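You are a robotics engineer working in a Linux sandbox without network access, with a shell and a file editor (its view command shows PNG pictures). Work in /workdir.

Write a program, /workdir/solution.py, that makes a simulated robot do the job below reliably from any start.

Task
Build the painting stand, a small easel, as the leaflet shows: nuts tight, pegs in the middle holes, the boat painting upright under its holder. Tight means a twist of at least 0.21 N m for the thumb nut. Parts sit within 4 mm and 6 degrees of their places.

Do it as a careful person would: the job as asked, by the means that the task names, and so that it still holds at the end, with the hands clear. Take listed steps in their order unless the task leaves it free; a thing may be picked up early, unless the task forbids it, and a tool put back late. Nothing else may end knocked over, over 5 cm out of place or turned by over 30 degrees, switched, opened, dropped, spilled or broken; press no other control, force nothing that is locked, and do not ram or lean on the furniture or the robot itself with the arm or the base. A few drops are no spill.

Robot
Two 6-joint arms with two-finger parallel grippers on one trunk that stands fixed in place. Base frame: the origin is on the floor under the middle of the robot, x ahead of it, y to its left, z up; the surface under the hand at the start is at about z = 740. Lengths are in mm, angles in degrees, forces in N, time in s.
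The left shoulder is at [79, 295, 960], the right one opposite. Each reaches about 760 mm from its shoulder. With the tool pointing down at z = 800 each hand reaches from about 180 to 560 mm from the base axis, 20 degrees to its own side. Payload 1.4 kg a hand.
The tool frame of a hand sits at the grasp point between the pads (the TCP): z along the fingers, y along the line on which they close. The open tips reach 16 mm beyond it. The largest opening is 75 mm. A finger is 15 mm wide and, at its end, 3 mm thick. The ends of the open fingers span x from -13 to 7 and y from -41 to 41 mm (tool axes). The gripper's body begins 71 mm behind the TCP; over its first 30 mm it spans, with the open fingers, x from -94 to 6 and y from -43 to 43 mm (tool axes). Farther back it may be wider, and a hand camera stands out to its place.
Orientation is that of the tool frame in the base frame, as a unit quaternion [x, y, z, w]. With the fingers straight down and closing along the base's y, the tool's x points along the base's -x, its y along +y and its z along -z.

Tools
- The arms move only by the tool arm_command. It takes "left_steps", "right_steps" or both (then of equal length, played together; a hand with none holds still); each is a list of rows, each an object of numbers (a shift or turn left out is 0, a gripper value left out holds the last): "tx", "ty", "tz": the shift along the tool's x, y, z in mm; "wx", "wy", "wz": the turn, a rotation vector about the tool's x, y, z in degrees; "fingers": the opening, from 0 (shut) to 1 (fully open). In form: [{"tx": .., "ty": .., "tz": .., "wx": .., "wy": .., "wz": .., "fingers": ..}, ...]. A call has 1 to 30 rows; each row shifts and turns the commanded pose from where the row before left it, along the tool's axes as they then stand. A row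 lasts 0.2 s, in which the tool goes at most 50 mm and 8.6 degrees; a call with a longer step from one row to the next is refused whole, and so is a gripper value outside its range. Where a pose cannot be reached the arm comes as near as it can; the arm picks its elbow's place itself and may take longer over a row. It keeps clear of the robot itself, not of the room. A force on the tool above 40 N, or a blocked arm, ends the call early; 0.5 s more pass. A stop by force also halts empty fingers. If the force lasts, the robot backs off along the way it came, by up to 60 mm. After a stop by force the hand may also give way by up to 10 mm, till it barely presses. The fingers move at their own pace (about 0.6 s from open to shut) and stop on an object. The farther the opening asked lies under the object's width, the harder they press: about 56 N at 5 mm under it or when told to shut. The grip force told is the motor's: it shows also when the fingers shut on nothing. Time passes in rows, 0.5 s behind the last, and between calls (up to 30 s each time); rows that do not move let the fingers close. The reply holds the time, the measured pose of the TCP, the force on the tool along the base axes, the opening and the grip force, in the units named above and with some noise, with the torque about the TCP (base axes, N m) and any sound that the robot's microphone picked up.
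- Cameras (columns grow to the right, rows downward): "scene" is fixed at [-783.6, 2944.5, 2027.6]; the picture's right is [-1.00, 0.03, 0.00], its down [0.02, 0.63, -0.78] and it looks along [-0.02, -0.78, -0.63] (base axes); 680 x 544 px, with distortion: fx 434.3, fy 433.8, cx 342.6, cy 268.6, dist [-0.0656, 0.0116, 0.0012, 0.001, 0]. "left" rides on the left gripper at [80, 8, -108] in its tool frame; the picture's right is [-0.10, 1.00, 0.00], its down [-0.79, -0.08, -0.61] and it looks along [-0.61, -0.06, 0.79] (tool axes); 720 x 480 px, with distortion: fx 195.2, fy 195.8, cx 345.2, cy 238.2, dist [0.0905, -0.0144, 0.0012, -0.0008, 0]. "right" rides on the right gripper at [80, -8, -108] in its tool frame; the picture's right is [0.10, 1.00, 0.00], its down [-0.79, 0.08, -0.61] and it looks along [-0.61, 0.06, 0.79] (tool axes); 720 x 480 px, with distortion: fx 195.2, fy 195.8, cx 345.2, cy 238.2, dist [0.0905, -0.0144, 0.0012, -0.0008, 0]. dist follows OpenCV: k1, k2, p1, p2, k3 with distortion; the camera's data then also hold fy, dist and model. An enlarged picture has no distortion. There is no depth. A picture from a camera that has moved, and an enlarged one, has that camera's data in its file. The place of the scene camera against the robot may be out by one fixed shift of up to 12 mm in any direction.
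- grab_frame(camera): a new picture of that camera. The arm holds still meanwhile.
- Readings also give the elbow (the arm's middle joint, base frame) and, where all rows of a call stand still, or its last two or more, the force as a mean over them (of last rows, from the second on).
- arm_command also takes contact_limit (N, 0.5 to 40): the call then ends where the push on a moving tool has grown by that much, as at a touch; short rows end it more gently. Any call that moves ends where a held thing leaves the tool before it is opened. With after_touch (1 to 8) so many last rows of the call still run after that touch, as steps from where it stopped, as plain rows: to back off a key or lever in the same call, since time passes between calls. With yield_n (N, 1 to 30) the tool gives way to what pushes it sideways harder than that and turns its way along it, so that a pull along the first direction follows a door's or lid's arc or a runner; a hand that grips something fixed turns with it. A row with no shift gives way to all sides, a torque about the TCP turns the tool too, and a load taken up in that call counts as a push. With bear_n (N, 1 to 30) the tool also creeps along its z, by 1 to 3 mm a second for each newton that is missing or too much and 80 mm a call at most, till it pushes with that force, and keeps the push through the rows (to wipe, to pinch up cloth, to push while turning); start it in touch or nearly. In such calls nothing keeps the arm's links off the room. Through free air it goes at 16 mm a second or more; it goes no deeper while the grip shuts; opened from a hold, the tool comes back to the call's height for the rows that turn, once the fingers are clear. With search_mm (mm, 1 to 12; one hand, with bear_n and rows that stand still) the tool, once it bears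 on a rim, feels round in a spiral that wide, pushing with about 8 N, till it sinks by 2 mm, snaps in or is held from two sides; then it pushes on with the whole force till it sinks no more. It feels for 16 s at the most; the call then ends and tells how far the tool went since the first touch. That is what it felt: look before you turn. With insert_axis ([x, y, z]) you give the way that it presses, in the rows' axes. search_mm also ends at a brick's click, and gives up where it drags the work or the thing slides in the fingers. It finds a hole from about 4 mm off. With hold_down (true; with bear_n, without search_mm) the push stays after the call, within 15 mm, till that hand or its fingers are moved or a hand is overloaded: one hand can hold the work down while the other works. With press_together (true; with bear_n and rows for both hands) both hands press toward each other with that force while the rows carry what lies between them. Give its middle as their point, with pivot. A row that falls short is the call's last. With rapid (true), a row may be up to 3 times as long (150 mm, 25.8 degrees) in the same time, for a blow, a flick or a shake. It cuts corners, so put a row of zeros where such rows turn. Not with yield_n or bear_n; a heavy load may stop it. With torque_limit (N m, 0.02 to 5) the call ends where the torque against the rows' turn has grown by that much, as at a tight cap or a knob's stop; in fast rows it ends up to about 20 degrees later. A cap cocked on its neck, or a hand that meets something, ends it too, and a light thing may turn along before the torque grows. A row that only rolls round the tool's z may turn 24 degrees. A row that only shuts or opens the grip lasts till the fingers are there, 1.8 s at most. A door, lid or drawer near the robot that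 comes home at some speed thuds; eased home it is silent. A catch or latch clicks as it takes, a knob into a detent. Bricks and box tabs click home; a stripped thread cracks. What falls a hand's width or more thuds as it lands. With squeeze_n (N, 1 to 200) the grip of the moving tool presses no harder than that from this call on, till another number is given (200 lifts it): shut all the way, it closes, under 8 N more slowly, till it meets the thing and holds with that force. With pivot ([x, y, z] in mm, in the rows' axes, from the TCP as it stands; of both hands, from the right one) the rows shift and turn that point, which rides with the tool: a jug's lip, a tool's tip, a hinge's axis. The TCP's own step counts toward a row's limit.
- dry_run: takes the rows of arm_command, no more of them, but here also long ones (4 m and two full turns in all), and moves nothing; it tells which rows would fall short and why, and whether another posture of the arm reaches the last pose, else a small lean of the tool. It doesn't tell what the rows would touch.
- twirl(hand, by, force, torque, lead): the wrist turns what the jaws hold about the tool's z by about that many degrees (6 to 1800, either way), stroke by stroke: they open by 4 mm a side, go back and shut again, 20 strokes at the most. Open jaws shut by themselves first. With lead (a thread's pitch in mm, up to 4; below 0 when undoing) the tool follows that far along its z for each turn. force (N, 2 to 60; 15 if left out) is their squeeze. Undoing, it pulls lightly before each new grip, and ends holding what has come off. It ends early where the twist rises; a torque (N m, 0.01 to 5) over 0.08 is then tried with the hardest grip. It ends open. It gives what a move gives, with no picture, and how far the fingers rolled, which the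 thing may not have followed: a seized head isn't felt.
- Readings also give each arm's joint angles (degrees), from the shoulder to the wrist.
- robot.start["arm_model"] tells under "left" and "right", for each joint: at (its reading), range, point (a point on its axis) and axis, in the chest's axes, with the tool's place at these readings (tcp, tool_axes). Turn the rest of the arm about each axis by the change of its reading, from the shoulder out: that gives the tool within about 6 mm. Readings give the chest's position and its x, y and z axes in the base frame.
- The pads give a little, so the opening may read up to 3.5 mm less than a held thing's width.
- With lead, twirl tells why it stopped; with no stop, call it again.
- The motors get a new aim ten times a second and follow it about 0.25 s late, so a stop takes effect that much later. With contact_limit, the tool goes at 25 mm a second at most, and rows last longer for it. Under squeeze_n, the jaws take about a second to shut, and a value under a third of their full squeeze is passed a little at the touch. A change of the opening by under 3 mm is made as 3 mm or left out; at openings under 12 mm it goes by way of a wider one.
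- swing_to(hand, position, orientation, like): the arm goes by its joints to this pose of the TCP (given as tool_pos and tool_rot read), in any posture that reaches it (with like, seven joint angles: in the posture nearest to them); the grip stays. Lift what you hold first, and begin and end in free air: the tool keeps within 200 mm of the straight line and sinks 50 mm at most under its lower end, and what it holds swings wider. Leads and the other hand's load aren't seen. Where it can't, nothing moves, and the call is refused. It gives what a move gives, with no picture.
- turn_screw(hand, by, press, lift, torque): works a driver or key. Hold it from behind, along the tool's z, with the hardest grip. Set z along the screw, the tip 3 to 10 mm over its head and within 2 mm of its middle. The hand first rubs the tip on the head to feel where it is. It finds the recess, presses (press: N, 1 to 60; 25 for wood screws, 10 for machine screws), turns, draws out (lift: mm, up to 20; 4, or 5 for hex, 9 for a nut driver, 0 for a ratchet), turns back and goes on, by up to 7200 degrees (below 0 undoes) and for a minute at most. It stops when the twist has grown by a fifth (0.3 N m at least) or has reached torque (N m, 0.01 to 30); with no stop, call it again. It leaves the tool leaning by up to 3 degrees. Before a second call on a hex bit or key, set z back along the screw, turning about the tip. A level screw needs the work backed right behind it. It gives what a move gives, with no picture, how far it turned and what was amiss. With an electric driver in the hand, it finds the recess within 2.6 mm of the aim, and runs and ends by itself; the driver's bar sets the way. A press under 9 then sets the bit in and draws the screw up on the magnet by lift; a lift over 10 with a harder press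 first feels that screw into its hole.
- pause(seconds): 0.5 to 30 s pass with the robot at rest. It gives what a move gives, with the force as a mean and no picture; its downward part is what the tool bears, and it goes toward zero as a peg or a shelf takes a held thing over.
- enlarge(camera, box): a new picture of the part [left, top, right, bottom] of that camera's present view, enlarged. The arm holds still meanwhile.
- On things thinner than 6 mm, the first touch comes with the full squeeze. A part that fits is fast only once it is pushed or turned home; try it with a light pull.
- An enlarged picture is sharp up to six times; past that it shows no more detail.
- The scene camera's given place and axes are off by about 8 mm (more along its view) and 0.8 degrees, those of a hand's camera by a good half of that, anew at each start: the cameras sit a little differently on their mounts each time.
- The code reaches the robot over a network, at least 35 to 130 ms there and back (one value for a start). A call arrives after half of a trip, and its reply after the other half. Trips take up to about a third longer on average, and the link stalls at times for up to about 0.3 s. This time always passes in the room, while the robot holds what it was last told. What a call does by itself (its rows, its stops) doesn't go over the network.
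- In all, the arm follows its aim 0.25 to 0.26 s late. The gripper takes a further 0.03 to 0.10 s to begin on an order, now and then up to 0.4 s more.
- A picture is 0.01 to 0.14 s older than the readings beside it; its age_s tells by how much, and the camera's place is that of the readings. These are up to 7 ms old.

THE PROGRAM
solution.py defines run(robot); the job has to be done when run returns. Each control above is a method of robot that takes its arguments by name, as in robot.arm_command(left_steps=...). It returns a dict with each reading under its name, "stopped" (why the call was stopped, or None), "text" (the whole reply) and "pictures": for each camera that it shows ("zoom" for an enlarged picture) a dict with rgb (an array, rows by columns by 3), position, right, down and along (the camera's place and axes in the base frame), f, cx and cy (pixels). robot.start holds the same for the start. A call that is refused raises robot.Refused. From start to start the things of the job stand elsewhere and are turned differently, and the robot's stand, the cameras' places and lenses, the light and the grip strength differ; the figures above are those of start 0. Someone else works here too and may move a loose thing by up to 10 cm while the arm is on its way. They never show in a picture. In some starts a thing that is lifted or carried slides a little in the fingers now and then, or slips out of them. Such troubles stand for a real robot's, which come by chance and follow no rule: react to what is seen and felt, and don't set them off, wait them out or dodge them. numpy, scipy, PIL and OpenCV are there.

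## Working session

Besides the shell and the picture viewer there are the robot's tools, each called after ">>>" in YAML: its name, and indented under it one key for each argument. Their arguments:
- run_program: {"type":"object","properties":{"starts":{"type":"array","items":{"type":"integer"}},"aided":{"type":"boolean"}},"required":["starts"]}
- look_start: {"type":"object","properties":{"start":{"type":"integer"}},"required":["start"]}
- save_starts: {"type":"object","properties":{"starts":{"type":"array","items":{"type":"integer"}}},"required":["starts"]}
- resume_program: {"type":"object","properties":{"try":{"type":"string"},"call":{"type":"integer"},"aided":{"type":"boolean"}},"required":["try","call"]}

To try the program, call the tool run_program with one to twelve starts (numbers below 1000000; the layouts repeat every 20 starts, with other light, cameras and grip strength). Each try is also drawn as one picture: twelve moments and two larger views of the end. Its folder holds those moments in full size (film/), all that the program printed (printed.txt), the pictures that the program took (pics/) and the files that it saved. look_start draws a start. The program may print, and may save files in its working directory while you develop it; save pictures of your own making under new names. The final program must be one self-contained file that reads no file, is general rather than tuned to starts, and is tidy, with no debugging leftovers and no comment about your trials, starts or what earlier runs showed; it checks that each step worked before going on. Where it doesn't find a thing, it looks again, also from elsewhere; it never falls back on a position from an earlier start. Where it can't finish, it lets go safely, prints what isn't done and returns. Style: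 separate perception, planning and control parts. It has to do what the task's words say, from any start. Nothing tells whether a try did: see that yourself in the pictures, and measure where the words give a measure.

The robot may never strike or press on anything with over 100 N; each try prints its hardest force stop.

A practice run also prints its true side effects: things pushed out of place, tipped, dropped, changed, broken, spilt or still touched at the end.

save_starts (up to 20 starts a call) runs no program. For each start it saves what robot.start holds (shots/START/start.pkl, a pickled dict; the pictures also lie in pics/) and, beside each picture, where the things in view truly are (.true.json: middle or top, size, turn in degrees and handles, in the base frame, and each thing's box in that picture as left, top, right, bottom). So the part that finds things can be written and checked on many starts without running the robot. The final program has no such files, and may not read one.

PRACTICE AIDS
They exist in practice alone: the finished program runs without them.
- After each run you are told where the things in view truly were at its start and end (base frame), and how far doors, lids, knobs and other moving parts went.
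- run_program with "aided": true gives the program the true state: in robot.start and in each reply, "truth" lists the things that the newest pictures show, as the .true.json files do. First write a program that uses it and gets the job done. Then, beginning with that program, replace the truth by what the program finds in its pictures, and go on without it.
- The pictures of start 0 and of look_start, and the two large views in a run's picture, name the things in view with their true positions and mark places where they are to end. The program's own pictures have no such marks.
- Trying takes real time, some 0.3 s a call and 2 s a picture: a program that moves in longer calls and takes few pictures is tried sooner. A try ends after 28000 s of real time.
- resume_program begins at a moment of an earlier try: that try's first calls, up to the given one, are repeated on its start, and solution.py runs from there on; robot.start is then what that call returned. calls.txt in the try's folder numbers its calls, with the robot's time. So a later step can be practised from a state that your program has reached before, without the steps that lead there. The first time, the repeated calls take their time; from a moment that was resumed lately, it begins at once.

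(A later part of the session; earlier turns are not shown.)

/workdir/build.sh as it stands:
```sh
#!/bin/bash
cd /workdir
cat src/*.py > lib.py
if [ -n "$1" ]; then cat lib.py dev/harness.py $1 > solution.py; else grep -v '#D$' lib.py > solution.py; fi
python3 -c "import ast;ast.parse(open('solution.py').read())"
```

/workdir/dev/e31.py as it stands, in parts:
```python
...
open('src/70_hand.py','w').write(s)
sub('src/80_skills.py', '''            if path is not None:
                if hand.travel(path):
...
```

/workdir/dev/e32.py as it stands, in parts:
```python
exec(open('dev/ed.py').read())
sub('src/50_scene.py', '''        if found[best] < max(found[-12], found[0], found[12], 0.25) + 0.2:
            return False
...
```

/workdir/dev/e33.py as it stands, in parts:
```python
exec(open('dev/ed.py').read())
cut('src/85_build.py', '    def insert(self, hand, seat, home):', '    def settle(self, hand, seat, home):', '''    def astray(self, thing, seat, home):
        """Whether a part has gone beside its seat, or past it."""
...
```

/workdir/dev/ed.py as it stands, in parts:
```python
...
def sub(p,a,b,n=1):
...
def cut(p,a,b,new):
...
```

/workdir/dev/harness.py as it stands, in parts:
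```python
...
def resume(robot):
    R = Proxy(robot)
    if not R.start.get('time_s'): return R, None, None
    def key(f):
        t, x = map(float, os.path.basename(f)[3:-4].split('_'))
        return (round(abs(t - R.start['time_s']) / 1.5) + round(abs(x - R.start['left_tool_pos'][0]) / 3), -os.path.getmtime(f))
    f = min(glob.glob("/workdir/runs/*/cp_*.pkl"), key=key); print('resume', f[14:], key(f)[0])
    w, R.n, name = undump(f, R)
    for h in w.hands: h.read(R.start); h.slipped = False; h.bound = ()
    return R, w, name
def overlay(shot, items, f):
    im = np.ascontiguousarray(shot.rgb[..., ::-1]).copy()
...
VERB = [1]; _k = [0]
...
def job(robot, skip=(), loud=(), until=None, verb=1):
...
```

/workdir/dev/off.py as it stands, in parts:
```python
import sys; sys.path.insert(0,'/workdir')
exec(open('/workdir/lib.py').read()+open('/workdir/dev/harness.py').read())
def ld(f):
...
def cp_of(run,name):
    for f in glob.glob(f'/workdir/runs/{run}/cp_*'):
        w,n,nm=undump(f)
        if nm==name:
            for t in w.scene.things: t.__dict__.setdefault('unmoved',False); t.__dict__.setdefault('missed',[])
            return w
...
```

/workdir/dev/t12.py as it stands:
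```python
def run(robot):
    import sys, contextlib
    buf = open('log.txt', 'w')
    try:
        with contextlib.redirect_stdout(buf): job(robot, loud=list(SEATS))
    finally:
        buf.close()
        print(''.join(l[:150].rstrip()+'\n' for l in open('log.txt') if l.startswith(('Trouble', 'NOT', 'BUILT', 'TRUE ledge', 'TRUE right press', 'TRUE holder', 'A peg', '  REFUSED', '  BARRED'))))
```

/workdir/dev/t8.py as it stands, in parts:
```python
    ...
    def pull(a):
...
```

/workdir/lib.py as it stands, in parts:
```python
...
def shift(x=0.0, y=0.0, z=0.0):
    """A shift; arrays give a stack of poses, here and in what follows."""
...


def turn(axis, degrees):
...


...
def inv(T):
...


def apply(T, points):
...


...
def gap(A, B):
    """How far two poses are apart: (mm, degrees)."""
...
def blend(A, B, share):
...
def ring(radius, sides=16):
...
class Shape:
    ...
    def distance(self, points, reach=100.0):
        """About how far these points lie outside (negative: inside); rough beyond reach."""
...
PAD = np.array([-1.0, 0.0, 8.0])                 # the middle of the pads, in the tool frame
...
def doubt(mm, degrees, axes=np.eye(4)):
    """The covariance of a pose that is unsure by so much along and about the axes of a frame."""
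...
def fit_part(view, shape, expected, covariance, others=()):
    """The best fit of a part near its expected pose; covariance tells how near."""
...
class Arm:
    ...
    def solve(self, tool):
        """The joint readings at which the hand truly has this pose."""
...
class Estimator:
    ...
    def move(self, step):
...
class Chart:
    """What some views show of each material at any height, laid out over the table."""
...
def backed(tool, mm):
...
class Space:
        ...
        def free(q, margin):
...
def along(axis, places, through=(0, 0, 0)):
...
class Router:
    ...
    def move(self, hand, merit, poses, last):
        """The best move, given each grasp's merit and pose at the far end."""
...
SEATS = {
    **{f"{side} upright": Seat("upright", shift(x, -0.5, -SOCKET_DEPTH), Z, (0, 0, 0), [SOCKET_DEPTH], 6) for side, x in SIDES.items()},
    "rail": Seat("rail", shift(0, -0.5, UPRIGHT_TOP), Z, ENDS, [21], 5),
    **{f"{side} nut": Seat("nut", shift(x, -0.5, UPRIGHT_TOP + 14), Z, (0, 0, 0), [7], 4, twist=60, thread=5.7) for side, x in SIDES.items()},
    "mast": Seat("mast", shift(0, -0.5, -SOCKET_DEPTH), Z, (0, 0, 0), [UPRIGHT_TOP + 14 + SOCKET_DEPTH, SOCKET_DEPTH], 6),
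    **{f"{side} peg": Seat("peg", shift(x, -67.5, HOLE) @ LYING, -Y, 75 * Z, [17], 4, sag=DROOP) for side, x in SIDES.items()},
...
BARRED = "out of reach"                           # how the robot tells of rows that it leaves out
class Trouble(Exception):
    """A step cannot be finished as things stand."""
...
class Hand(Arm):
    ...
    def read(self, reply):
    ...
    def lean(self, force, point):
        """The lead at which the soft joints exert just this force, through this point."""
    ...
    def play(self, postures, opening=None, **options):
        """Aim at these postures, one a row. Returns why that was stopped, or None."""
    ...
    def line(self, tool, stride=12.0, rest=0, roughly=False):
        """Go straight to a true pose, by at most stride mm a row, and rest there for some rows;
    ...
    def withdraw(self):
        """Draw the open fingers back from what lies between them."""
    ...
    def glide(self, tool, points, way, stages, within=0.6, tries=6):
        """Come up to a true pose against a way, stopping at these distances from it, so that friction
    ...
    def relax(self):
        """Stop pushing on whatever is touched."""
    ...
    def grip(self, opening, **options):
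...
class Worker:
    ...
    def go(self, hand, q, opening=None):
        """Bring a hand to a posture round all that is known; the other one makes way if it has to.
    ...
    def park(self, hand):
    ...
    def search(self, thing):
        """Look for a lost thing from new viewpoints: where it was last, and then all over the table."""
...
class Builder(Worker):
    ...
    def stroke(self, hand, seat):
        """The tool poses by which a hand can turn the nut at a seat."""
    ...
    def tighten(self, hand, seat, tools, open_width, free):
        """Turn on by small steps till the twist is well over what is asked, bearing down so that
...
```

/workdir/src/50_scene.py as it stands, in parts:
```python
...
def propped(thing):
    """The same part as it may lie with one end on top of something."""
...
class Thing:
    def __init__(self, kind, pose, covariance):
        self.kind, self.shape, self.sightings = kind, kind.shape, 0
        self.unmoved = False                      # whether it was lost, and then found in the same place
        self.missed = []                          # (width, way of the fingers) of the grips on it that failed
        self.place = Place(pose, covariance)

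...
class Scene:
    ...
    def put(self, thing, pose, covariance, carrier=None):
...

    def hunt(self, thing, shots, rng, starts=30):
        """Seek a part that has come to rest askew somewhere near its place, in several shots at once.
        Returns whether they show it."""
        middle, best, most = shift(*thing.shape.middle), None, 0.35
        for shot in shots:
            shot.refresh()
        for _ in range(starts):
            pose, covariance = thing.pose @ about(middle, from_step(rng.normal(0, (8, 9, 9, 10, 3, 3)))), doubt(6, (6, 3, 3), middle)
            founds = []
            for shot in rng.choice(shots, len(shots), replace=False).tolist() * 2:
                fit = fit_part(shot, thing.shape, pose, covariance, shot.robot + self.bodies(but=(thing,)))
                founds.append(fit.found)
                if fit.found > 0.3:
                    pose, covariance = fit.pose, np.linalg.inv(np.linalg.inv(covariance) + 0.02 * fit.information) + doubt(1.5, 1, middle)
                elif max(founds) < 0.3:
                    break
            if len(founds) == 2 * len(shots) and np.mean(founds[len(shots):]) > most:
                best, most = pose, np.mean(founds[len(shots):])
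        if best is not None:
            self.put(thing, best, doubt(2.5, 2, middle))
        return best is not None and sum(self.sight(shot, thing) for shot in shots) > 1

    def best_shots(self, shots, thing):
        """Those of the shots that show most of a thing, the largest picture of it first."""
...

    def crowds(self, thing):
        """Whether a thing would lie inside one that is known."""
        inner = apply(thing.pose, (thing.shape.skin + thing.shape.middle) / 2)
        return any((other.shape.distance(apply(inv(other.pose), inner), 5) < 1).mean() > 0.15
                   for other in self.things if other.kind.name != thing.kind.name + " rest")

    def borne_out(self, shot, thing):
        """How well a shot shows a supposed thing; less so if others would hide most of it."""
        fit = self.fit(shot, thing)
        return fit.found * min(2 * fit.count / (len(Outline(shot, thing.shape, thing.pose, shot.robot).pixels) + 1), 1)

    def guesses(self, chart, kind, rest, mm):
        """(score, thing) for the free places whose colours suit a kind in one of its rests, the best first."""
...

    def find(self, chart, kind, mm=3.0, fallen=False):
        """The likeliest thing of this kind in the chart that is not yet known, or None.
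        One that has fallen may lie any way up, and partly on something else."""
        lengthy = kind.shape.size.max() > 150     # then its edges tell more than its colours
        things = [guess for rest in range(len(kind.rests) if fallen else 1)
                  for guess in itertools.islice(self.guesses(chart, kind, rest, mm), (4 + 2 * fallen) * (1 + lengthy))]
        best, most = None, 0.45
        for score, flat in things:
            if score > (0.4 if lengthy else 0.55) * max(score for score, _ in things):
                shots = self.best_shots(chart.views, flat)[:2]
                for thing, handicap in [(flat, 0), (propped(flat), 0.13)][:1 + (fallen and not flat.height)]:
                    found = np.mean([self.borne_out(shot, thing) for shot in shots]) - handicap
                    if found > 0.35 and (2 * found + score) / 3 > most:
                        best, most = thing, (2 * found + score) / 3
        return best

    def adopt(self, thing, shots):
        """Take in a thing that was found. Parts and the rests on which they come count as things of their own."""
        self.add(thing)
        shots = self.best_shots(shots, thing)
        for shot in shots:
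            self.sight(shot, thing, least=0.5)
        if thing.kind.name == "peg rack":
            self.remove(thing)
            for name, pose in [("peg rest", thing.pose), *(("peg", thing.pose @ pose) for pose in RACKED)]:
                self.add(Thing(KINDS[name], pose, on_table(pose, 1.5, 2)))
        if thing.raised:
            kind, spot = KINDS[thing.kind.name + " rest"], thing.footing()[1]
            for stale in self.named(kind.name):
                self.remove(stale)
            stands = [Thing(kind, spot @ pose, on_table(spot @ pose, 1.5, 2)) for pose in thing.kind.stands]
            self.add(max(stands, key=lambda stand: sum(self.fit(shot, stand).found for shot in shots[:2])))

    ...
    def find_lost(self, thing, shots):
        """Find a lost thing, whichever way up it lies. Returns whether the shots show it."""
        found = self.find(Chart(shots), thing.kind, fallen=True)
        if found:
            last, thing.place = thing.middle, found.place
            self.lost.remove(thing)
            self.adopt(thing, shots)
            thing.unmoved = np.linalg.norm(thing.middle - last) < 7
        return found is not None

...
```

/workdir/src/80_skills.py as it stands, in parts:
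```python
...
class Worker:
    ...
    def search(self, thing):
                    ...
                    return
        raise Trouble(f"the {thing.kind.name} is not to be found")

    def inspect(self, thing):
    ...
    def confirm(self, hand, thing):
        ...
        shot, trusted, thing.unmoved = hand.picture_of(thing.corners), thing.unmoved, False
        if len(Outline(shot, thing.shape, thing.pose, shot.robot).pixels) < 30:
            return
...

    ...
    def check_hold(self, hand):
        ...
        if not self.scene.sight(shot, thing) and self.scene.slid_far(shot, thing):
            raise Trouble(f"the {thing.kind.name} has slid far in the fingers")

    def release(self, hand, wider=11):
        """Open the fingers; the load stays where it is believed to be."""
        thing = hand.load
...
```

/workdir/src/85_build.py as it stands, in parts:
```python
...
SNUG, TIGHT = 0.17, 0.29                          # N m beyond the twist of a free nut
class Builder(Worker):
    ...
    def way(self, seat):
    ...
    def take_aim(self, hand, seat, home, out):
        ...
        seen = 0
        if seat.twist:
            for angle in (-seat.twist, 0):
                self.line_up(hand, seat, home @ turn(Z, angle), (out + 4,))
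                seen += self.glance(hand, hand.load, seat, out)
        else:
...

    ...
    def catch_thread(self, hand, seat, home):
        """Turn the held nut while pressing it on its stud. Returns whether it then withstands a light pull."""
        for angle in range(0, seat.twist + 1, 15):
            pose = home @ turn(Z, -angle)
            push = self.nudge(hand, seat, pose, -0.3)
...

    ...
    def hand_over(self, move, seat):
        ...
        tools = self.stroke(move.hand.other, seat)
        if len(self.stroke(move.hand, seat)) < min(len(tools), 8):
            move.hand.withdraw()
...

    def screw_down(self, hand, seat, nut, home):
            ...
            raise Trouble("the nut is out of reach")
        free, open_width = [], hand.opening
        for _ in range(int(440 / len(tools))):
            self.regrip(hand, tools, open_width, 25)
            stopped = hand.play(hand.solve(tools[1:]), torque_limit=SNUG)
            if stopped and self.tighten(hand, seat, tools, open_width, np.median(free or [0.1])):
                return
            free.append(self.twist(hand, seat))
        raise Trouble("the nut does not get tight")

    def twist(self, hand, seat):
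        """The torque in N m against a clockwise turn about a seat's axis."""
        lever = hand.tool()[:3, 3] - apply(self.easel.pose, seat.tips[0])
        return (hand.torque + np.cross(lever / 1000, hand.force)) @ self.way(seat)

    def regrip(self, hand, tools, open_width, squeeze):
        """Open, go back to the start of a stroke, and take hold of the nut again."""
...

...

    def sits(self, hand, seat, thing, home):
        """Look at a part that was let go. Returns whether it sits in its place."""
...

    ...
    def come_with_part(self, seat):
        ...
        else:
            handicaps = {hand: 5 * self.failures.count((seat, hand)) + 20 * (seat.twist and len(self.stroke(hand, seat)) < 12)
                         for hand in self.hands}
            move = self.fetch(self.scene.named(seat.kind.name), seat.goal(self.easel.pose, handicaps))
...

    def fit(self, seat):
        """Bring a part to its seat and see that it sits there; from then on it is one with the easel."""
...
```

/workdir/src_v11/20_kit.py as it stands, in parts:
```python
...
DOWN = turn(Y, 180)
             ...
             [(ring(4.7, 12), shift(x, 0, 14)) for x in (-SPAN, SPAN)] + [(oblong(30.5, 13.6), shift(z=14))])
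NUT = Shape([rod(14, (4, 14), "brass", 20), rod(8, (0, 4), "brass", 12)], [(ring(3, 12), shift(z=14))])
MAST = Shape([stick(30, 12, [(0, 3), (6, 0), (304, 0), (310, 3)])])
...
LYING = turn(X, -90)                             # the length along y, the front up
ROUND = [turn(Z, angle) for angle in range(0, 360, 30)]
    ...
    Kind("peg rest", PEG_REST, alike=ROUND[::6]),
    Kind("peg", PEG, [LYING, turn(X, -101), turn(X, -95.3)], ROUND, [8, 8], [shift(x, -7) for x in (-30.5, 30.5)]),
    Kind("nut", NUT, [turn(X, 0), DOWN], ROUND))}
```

```bash
cd /workdir; python3 - <<'E'
import glob,re,ast
for f in sorted(glob.glob('runs/0[56]*/log.txt')):
    o=[];row=None
    for l in open(f):
        m=re.search(r'stopped in row (\d+) \((\w).*torque',l)
        if m: row=m.group(2)+m.group(1)
        if l.startswith('   twists'):
            t=ast.literal_eval(l[l.index('['):])[2:]; ok=sum(t[-3:])/3>0.26
            o.append(f"{row}:{len(t)}{'T' if ok else 'f'}")
        if l.startswith('result nut'): o.append('(%s)'%l[l.index('[')+1:l.index(']')].split()[-1])
        if l.startswith('CP') and 'nut' in l: o.append('|')
    print(f[5:17],' '.join(o))
E
sed -n 280,298p src/62_grasp.py; grep twists runs/063_start135/log.txt | cut -c1-200
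```

```text
050_start10/ 
050_start14/ 
050_start3/l 
051_start10/ 
051_start14/ 
051_start3/l 
056_start135 
058_start135 
058_start35/ 
058_start55/ 
058_start76/ 
059_start120 l14:14T (1.) | r16:19T (0.6) |
059_start122 r8:21f r9:21f r8:21f r4:21f r3:11T (-1.) | r17:13T (-0.1) |
059_start124 l19:14T (-0.4) | r16:18T (0.4) |
059_start125 l14:13T (-0.1) | r3:17T (0.1) |
059_start127 l13:9T (0.6) | r14:13T (1.1) |
059_start135 l13:9T (0.8) | r3:18T (-0.4) |
059_start136 l14:9T (0.) | r14:11T (0.8) |
059_start139 
063_start122 r8:21f r8:21f r7:21f r7:21f r8:12T (-0.7) | r13:11T (-0.2) |
063_start124 l14:9T (-1.) | r13:14T (0.3) |
063_start135 (2.9) r6:21f r7:21f r8:17T (3.2) (2.3) r7:21f r7:21f r6:21f r7:19T (-0.3) | r3:11T (1.) |
063_start139 l13:9T (-1.1) |
063_start140 l14:12T (-0.5) | r19:13T (0.2) |
063_start141 l14:10T (0.4) | r18:14T (0.8) |
063_start142 (0.2) r10:21f r10:21f r9:21T (-0.5) | r3:9T (0.4) |
063_start143 l10:12T (-1.3) | r20:14T (0.7) |
        room = Space(hand, scene.bodies(), later=True).allows(np.array([shift(*-way * mm) @ tools for mm in (7, 20, 40)]), 0)
        merits.append(np.where(room > 2, np.minimum(room, 6) + comfort(tools, hand) + 8 * tools[:, :3, 2] @ way, -np.inf))
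    side, k = np.unravel_index(np.argmax(merits), np.shape(merits))
    return (hands[side], tools[k]) if np.isfinite(merits[side][k]) else None


def strokes(space, nut):
    """Tool poses that turn a nut at this pose as far clockwise as the arm allows in one grip."""
    angles, best = np.arange(360, -361, -7.5), []
    for tilt in (10, 16, 22, 28, 34):
        tools = nut @ turn(Z, angles) @ shift(z=6.5) @ turn(Y, -tilt) @ DOWN @ shift(-1, 0, -15)
        fine = (space.allows(tools[None], 40) > 1.5) & (leeway(space.hand.solve(tools)) > 5)
        runs = [list(run) for good, run in itertools.groupby(range(len(angles)), fine.__getitem__) if good]
        longest = max(runs, key=len, default=[])
        spare = max(len(longest) - 21, 0)
        longest = longest[spare // 2:][:21]
        if len(longest) > len(best) + 1:
            best = tools[longest]
    return best
   twists 0.05 [0.0, 0.0, 0.08, 0.04, 0.01, 0.08, 0.03, 0.01, 0.05, 0.07, 0.02, 0.03, 0.01, 0.05, 0.01, 0.02, -0.02, 0.07, 0.01, -0.01, 0.08, -0.0, 0.03]
   twists 0.04 [0.0, 0.0, 0.05, 0.1, 0.05, 0.04, 0.03, 0.05, 0.03, 0.07, 0.0, 0.05, 0.03, 0.04, 0.07, 0.04, 0.06, 0.02, 0.05, 0.07, 0.03, 0.05, 0.09]
   twists 0.02 [0.0, 0.0, 0.11, 0.09, 0.04, 0.08, 0.09, 0.05, 0.07, 0.1, 0.11, 0.06, 0.07, 0.13, 0.1, 0.12, 0.26, 0.27, 0.42]
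   twists 0.17 [0.0, 0.0, -0.11, -0.1, -0.08, -0.09, -0.09, -0.04, -0.08, -0.08, -0.1, -0.02, -0.03, -0.08, -0.11, -0.11, -0.06, -0.09, -0.09, -0.07, -0.01, -0.06, -0.08]
   twists 0.17 [0.0, 0.0, -0.11, -0.07, -0.07, -0.08, -0.1, -0.07, -0.08, -0.05, -0.07, -0.08, -0.07, -0.11, -0.09, -0.08, -0.11, -0.09, -0.05, -0.11, -0.08, -0.09, -0.09]
   twists 0.15 [0.0, 0.0, -0.1, -0.05, -0.03, -0.05, -0.03, -0.1, -0.08, -0.04, -0.07, -0.08, -0.04, -0.06, -0.07, -0.08, -0.07, -0.08, -0.04, -0.08, -0.06, -0.04, -0.08]
   twists 0.15 [0.0, 0.0, -0.1, -0.0, -0.08, -0.01, -0.04, -0.04, -0.08, -0.01, -0.08, -0.1, -0.04, -0.06, -0.05, -0.05, 0.02, 0.09, 0.19, 0.27, 0.51]
   twists 0.11 [0.0, 0.0, -0.05, -0.06, 0.01, 0.1, 0.12, 0.13, 0.17, 0.27, 0.28, 0.31, 0.35]
```

```bash
cd /workdir; cat > dev/t17.py <<'E'
def nuts(R):
    T = R.grab_frame(camera='scene').get('truth') or []
    print('NUT', [{k: v for k, v in t.items() if k in ('centre', 'turn', 'tilt')} for t in T if 'nut' in t['name'] and t['centre'][2] > 900])
def run(robot):
    R, w, name = resume(robot); seat = SEATS['left nut']; VERB[0] = 0
    nuts(R)
    for hand in w.hands[::-1]:
        tools = w.stroke(hand, seat); print(hand.name, len(tools), hand.solve(tools[[0, -1]]) if len(tools) else '')
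        if len(tools) < 6: continue
        w.park(hand.other); w.go(hand, hand.solve(backed(tools[0], 45)), 40)
        for k in range(3):
            w.tighten(hand, seat, tools, 40, 0.1); nuts(R)
        hand.grip(40); hand.withdraw(); w.park(hand)
E
./build.sh dev/t17.py
```

```text
(no output)
```

>>> resume_program:
  try: "063_start135"
  call: 742
  aided: true

```text
start 135: the program crashed; ended at 1233 s after 100 calls; force stops 0; side effects: easel nut1 is still touched; picture: runs/064_start135/film.png
truly, at the start (base frame, mm): easel base middle [352.0, 33.0, 775.0], turned 88.0 degrees; easel upright middle [271.0, 366.0, 749.0], turned 1.0 degrees; ledge peg middle [324.0, -203.0, 758.0], turned -53.0 degrees; easel upright middle [334.0, 305.0, 749.0], turned 3.0 degrees; ledge peg middle [360.0, -252.0, 758.0], turned -53.0 degrees; easel mast middle [214.0, 351.0, 746.0], turned -2.0 degrees; cross rail middle [422.0, 318.0, 747.0], turned 92.0 degrees; canvas ledge middle [521.0, 259.0, 755.0], turned -91.0 degrees; canvas holder middle [389.0, -344.0, 751.0], turned -17.0 degrees; boat painting middle [469.0, -229.0, 836.0], turned -84.0 degrees; thumb nut middle [175.0, -61.0, 747.0], turned -11.0 degrees; thumb nut middle [304.0, -324.0, 747.0], turned 98.0 degrees; peg rest middle [339.0, -230.0, 749.0], turned -53.0 degrees; slotted rest middle [469.0, -229.0, 755.0], turned -84.0 degrees
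truly, at the end (base frame, mm): easel base middle [319.0, 35.0, 775.0], turned -95.0 degrees; easel upright middle [329.0, 135.0, 871.0], turned 85.0 degrees; ledge peg middle [324.0, -203.0, 758.0], turned -53.0 degrees; easel upright middle [310.0, -64.0, 871.0], turned 85.0 degrees; ledge peg middle [360.0, -252.0, 758.0], turned -53.0 degrees; easel mast middle [214.0, 351.0, 746.0], turned -2.0 degrees; cross rail middle [334.0, 35.0, 962.0], turned 85.0 degrees; canvas ledge middle [521.0, 259.0, 755.0], turned -91.0 degrees; canvas holder middle [389.0, -344.0, 751.0], turned -17.0 degrees; boat painting middle [469.0, -229.0, 836.0], turned -84.0 degrees; thumb nut middle [386.0, -457.0, 747.0], turned -31.0 degrees; thumb nut middle [345.0, 135.0, 976.0], turned -55.0 degrees; peg rest middle [339.0, -230.0, 749.0], turned -53.0 degrees; slotted rest middle [469.0, -229.0, 755.0], turned -84.0 degrees
resume 063_start135/cp_1106.9_272.2.pkl 0
NUT [{'centre': [345.0, 133.0, 977.0], 'tilt': 8}]
right 12 [[ 50.8  48.5  36.   72.5  60.4 -43.6]
 [ 60.8  47.4  35.5  72.7 107.7  38.7]]
   twists 0.1 [0.0, 0.0, -0.06, -0.06, -0.0, -0.01, -0.03, -0.18, -0.02, -0.02, -0.05, -0.04, -0.01, -0.02, 0.01, -0.02, 0.01, -0.02, -0.01, 0.02, 0.0, 0.05, 0.04]
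NUT [{'centre': [345.0, 134.0, 977.0], 'tilt': 8}]
   twists 0.1 [0.0, 0.0, -0.03, -0.02, 0.01, -0.01, -0.03, -0.04, -0.03, -0.04, -0.02, 0.03, -0.0, -0.01, -0.02, -0.01, -0.01, -0.04, -0.04, 0.03, -0.01, -0.09, 0.01]
NUT [{'centre': [345.0, 134.0, 976.0], 'tilt': 9}]
   twists 0.1 [0.0, 0.0, -0.04, 0.0, 0.01, -0.02, 0.01, -0.0, 0.04, -0.02, 0.0, -0.07, -0.01, -0.04, -0.04, -0.01, -0.01, 0.02, -0.02, 0.03, 0.06, -0.02, 0.02]
NUT [{'centre': [345.0, 134.0, 976.0], 'tilt': 8}]
left 19 [[ 35.2  17.2  82.   82.1 112.2  72.4]
 [ 21.5  17.1  83.3  81.3  60.1 -72.5]]
Traceback (most recent call last):
  File "solution.py", line 2897, in run
    w.tighten(hand, seat, tools, 40, 0.1); nuts(R)
    ~~~~~~~~~^^^^^^^^^^^^^^^^^^^^^^^^^^^^
  File "solution.py", line 2602, in tighten
    self.regrip(hand, tools, open_width, 200)
    ~~~~~~~~~~~^^^^^^^^^^^^^^^^^^^^^^^^^^^^^^
  File "solution.py", line 2597, in regrip
    raise Trouble("the nut is not between the fingers")
<run_path>.Trouble: the nut is not between the fingers
```

```bash
cd /workdir; cat > dev/e34.py <<'E'
exec(open('dev/ed.py').read())
B='src/85_build.py'
cut(B, '        free, open_width = [], hand.opening\n', '    def twist(self, hand, seat):', '''        free, open_width = [], hand.opening
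        for _ in range(int(500 / len(tools))):
            self.regrip(hand, tools, 0, open_width, 25)
            q0 = hand.tool()  #D
            if not hand.play(hand.solve(tools[1:]), torque_limit=SNUG):
                free.append(self.twist(hand, seat))
            elif self.gets_tight(hand, seat, tools, open_width, np.median(free or [0.12])):
                print('   strokes', len(free), _, len(tools), hand.name)  #D
                return
        raise Trouble("the nut does not get tight")

''')
sub(B, "            q0 = hand.tool()  #D\n", "")
cut(B, '    def regrip(self, hand, tools, open_width, squeeze):', '    def sits(self, hand, seat, thing, home):', '''    def regrip(self, hand, tools, first, open_width, squeeze):
        """Open, go to this place of a stroke, and take hold of the nut again."""
        hand.grip(open_width)
        here = int(np.argmin([gap(hand.tool(), tool)[1] for tool in tools]))
        if max(gap(hand.tool(), tools[here])) > 8:
            hand.line(tools[here])
        hand.play(hand.solve(tools[np.linspace(here, first, abs(here - first) + 1).round().astype(int)]))
        hand.glide(tools[first], [PAD], Z, (0,), within=1.5, tries=1)
        hand.grip(0, squeeze_n=squeeze)
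        if abs(hand.width - NUT.size[0]) > 4:
            raise Trouble("the nut is not between the fingers")

    def tighten(self, hand, seat, tools, free):
        """Turn the held nut by small steps through these poses till the twist is well over what is asked,
        bearing down so that the easel does not turn along. Returns the twist that it got to."""
        lead, twists = hand.aim - hand.q + hand.lean(-7 * self.way(seat), apply(hand.tool(), PAD)), [0.0, 0.0]
        for tool in (blend(a, b, share / 3) for a, b in zip(tools, tools[1:]) for share in (1, 2, 3)):
            hand.play([hand.solve(tool) + lead] * 3)
            twists.append(self.twist(hand, seat) - free)
            if np.mean(twists[-3:]) > TIGHT:
                break
        print('   twists',round(free,2),(100*np.array(twists[2:])).round().astype(int).tolist())  #D
        hand.relax()
        return np.mean(twists[-3:])

    def gets_tight(self, hand, seat, tools, open_width, free):
        """Tighten a nut that resists. The arm's own friction can feign a twist at one place of
        a stroke, so it has to show at both ends, one after the other. Returns whether it did."""
        last = 0.0
        for first in (0, len(tools) - 5) * 3:
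            self.regrip(hand, tools, first, open_width, 200)
            twist = self.tighten(hand, seat, tools[first:first + 5], free)
            if twist < 0.1 or min(twist, last) > TIGHT - 0.03:
                return twist > 0.1
            last = twist
        return False

''')
sub(B, "if len(self.stroke(move.hand, seat)) < min(len(tools), 8):", "if len(self.stroke(move.hand, seat)) < min(len(tools) - 3, 14):")
sub(B, """handicaps = {hand: 5 * self.failures.count((seat, hand)) + 20 * (seat.twist and len(self.stroke(hand, seat)) < 12)
""", """handicaps = {hand: 5 * self.failures.count((seat, hand)) + (seat.twist and 3 * max(16 - len(self.stroke(hand, seat)), 0))
""")
sub(B, '''        """Turn the held nut while pressing it on its stud. Returns whether it then withstands a light pull."""
''', '''        """Turn the held nut while pressing it on its stud. Returns whether it then withstands a light pull."""
        self.park(hand.other)
''')
sub(B, '''        if seat.twist:
            for angle in (-seat.twist, 0):
''', '''        if seat.twist:
            self.park(hand.other)
            for angle in (-seat.twist, 0):
''')
K='src/20_kit.py'
sub(K, "[(ring(3, 12), shift(z=14))])", "[(ring(3, 12), face) for face in (shift(z=14), DOWN)])")
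sub(K, """[LYING, turn(X, -101), turn(X, -95.3)], ROUND, [8, 8], [shift""", """[turn(X, angle) for angle in (-90, -101, -74, -95.3)], ROUND, [8, 8, 0], [shift""")
S='src/50_scene.py'
sub(S, '''        self.unmoved = False                      # whether it was lost, and then found in the same place
''', '''        self.unmoved = False                      # whether it was lost, and then found in the same place
        self.sought = 0                           # how often the whole table was searched for it in vain
''')
cut(S, '    def crowds(self, thing):', '    def borne_out(self, shot, thing):', '''    def crowds(self, thing):
        """Whether a thing would lie inside one that is known."""
        inner = apply(thing.pose, (thing.shape.skin + thing.shape.middle) / 2)
        return any((other.shape.distance(apply(inv(other.pose), inner), 5) < 1).mean() > 0.15
                   for other in self.things if other.kind.name != thing.kind.name + " rest")

    def may_lean(self, thing):
        """Whether a low thing lies so near to a known one that it may be propped on that."""
        points = apply(thing.pose, thing.shape.skin)
        return not thing.height and any(other.shape.distance(apply(inv(other.pose), points), 25).min() < 20 for other in self.things)

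''')
cut(S, '    def find(self, chart, kind, mm=3.0, fallen=False):', '    def adopt(self, thing, shots):', '''    def find(self, chart, kind, mm=3.0, fallen=False, least=0.45):
        """The likeliest thing of this kind in the chart that is not yet known, or None.
        One that has fallen may lie any way up, and partly on something else."""
        lengthy = kind.shape.size.max() > 150     # then its edges tell more than its colours
        things = [guess for rest in range(len(kind.rests) if fallen else 1)
                  for guess in itertools.islice(self.guesses(chart, kind, rest, mm), (4 + 2 * fallen) * (1 + lengthy))]
        best, most = None, least
        for score, flat in things:
            if score > (0.4 if lengthy else 0.55) * max(score for score, _ in things):
                shots = self.best_shots(chart.views, flat)[:2]
                for thing, handicap in [(flat, 0), (propped(flat), 0.13)][:1 + (fallen and self.may_lean(flat))]:
                    found = np.mean([self.borne_out(shot, thing) for shot in shots]) - handicap
                    if found > least - 0.1 and (2 * found + score) / 3 > most:
                        best, most = thing, (2 * found + score) / 3
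        return best

''')
sub(S, '''        """Find a lost thing, whichever way up it lies. Returns whether the shots show it."""
        found = self.find(Chart(shots), thing.kind, fallen=True)
        if found:
            last, thing.place = thing.middle, found.place
''', '''        """Find a lost thing, whichever way up it lies; by fainter signs once it has been sought in vain.
        Returns whether the shots show it."""
        found = self.find(Chart(shots), thing.kind, fallen=True, least=0.45 - 0.04 * min(thing.sought, 2))
        if found:
            last, thing.place, thing.sought = thing.middle, found.place, 0
''')
sub(S, '''    def hunt(self, thing, shots, rng, starts=30):
''', '''    def upside_down(self, shot, nut):
        """Whether a nut clearly shows its boss on the other side than believed; if so, it is turned over."""
        poses = [nut.place.pose, nut.place.pose @ shift(z=18) @ DOWN]
        fits = [fit_part(shot, NUT, shot.tools[nut.place.carrier] @ pose, doubt(2.5, 2, shift(z=9)), shot.robot) for pose in poses]
        believed, turned = ((fit.found - 0.35) * fit.count for fit in fits)
        print('  boss', round(believed), round(turned))  #D
        if turned < max(believed, 10) + 8:
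            return False
        self.put(nut, poses[1], doubt(2.5, 2, shift(z=9)), nut.place.carrier)
        return True

    def hunt(self, thing, shots, rng, starts=30):
''')
W='src/80_skills.py'
sub(W, '''        raise Trouble(f"the {thing.kind.name} is not to be found")
''', '''        thing.sought += 1
        raise Trouble(f"the {thing.kind.name} is not to be found")
''')
sub(W, "shot.robot).pixels) < 30:", "shot.robot).pixels) < 50:")
sub(W, '''            raise Trouble(f"the {thing.kind.name} has slid far in the fingers")
''', '''            raise Trouble(f"the {thing.kind.name} has slid far in the fingers")
        if thing.shape is NUT and self.scene.upside_down(shot, thing):
            raise Trouble("the nut is held the other way up")
''')
E
python3 dev/e34.py; sed -i "s/t.__dict__.setdefault('missed',\[\])/t.__dict__.setdefault('missed',[]); t.__dict__.setdefault('sought',0)/" dev/off.py
python3 - <<'E'
exec(open('/workdir/dev/ed.py').read())
sub('/workdir/dev/harness.py', "    return R, w, name\n", "    for t in w.scene.things + w.scene.lost: t.__dict__.setdefault('sought', 0)\n    return R, w, name\n")
E
cat > dev/t16.py <<'E'
def run(robot):
    import contextlib
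    with open('log.txt', 'w') as buf, contextlib.redirect_stdout(buf): job(robot, until='right nut')
    print(''.join(l[:150].rstrip()+'\n' for l in open('log.txt') if l.startswith(('Trouble', 'NOT', '  REFUSED', '  BARRED', '  boss', '   twists', '   strokes', 'result nut', '[')) ))
E
./build.sh dev/t16.py; grep -h "^CP" runs/063_start135/log.txt | tr '\n' ';'
```

```text
CP survey call=44 t=60;CP base call=106 t=167;CP gather call=107 t=170;CP left upright call=157 t=248;CP right upright call=225 t=347;CP rail call=275 t=417;CP left nut call=742 t=1107;CP right nut call=907 t=1434;CP mast call=991 t=1552;CP left peg call=1036 t=1616;CP right peg call=1088 t=1691;CP ledge call=1169 t=1838;CP left press call=1185 t=1861;CP right press call=1205 t=1889;CP painting call=1285 t=1999;CP holder call=1361 t=2103;
```

>>> resume_program:
  try: "063_start139"
  call: 534

```text
start 139: the program ran to its end; ended at 1514 s after 302 calls; force stops 0; side effects: none; picture: runs/065_start139/film.png
truly, at the start (base frame, mm): easel base middle [352.0, 45.0, 775.0], turned -175.0 degrees; easel upright middle [285.0, 331.0, 749.0], turned -3.0 degrees; ledge peg middle [406.0, -136.0, 758.0], turned -98.0 degrees; easel upright middle [339.0, 318.0, 749.0], turned 1.0 degrees; ledge peg middle [397.0, -197.0, 758.0], turned -98.0 degrees; easel mast middle [206.0, 361.0, 746.0], turned 5.0 degrees; cross rail middle [393.0, 340.0, 747.0], turned -86.0 degrees; canvas ledge middle [468.0, 358.0, 755.0], turned 85.0 degrees; canvas holder middle [321.0, -346.0, 751.0], turned 35.0 degrees; boat painting middle [514.0, -240.0, 836.0], turned -128.0 degrees; thumb nut middle [197.0, -152.0, 747.0], turned -93.0 degrees; thumb nut middle [427.0, -404.0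, 747.0], turned -77.0 degrees; peg rest middle [397.0, -166.0, 749.0], turned -98.0 degrees; leaflet middle [644.0, 290.0, 873.0], turned -82.0 degrees; slotted rest middle [514.0, -240.0, 755.0], turned -128.0 degrees
truly, at the end (base frame, mm): easel base middle [323.0, 57.0, 775.0], turned -97.0 degrees; easel upright middle [335.0, 156.0, 871.0], turned 83.0 degrees; ledge peg middle [406.0, -136.0, 758.0], turned -98.0 degrees; easel upright middle [311.0, -42.0, 871.0], turned 83.0 degrees; ledge peg middle [397.0, -197.0, 758.0], turned -98.0 degrees; easel mast middle [206.0, 361.0, 746.0], turned 5.0 degrees; cross rail middle [336.0, 55.0, 962.0], turned -97.0 degrees; canvas ledge middle [468.0, 358.0, 755.0], turned 85.0 degrees; boat painting middle [514.0, -240.0, 836.0], turned -128.0 degrees; thumb nut middle [326.0, -43.0, 976.0], turned -37.0 degrees; peg rest middle [397.0, -166.0, 749.0], turned -98.0 degrees; slotted rest middle [514.0, -240.0, 755.0], turned -128.0 degrees; leaflet middle [644.0, 290.0, 873.0], turned -82.0 degrees
[534] take nut left m=16.7 last=False at [ 195. -150.  780.] z=[ -0.   0. -10.] w=28.0 skew=0
Trouble: the nut is not where it was
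[545] search nut[ 195. -151.  772.]
[553] take nut right m=12.6 last=False at [ 193. -153.  760.] z=[ -1.   0. -10.] w=28.0 skew=0
  boss 10 10
[566] pass_on
  boss 19 26
  boss 32 42
Trouble: the nut is held the other way up
[587] put_away
  boss 40 33
[604] take nut left m=12.0 last=False at [360. 300. 759.] z=[ -3.   0. -10.] w=28.0 skew=0
  boss 28 31
[615] pass_on
  boss 21 25
  boss 26 17
  boss 31 19
[648] take nut right m=5.9 last=True at [ 391. -259.  762.] z=[ 4. -1. -9.] w=28.0 skew=0
  boss 45 23
  boss 46 22
  boss 47 23
   twists 0.1 [6, 6, 4, 13, 11, 14, 23, 23, 24, 14, 11, 10]
   twists 0.1 [18, 22, 13, 9, 14, 26, 33, 30]
   twists 0.1 [9, 6, 11, 13, 21, 27, 33, 31]
   strokes 14 14 20 right
result nut [-1.1 -0.4  0.4] [ 0.7 -1.8  0.6]
```

```bash
cd /workdir && ./build.sh dev/t12.py && wc -l solution.py && ls runs | tail -5 && df -h . | tail -1
```

```text
2929 solution.py
063_start141
063_start142
063_start143
064_start135
065_start139
/dev/vda        252G   14G   68G  17% /
```

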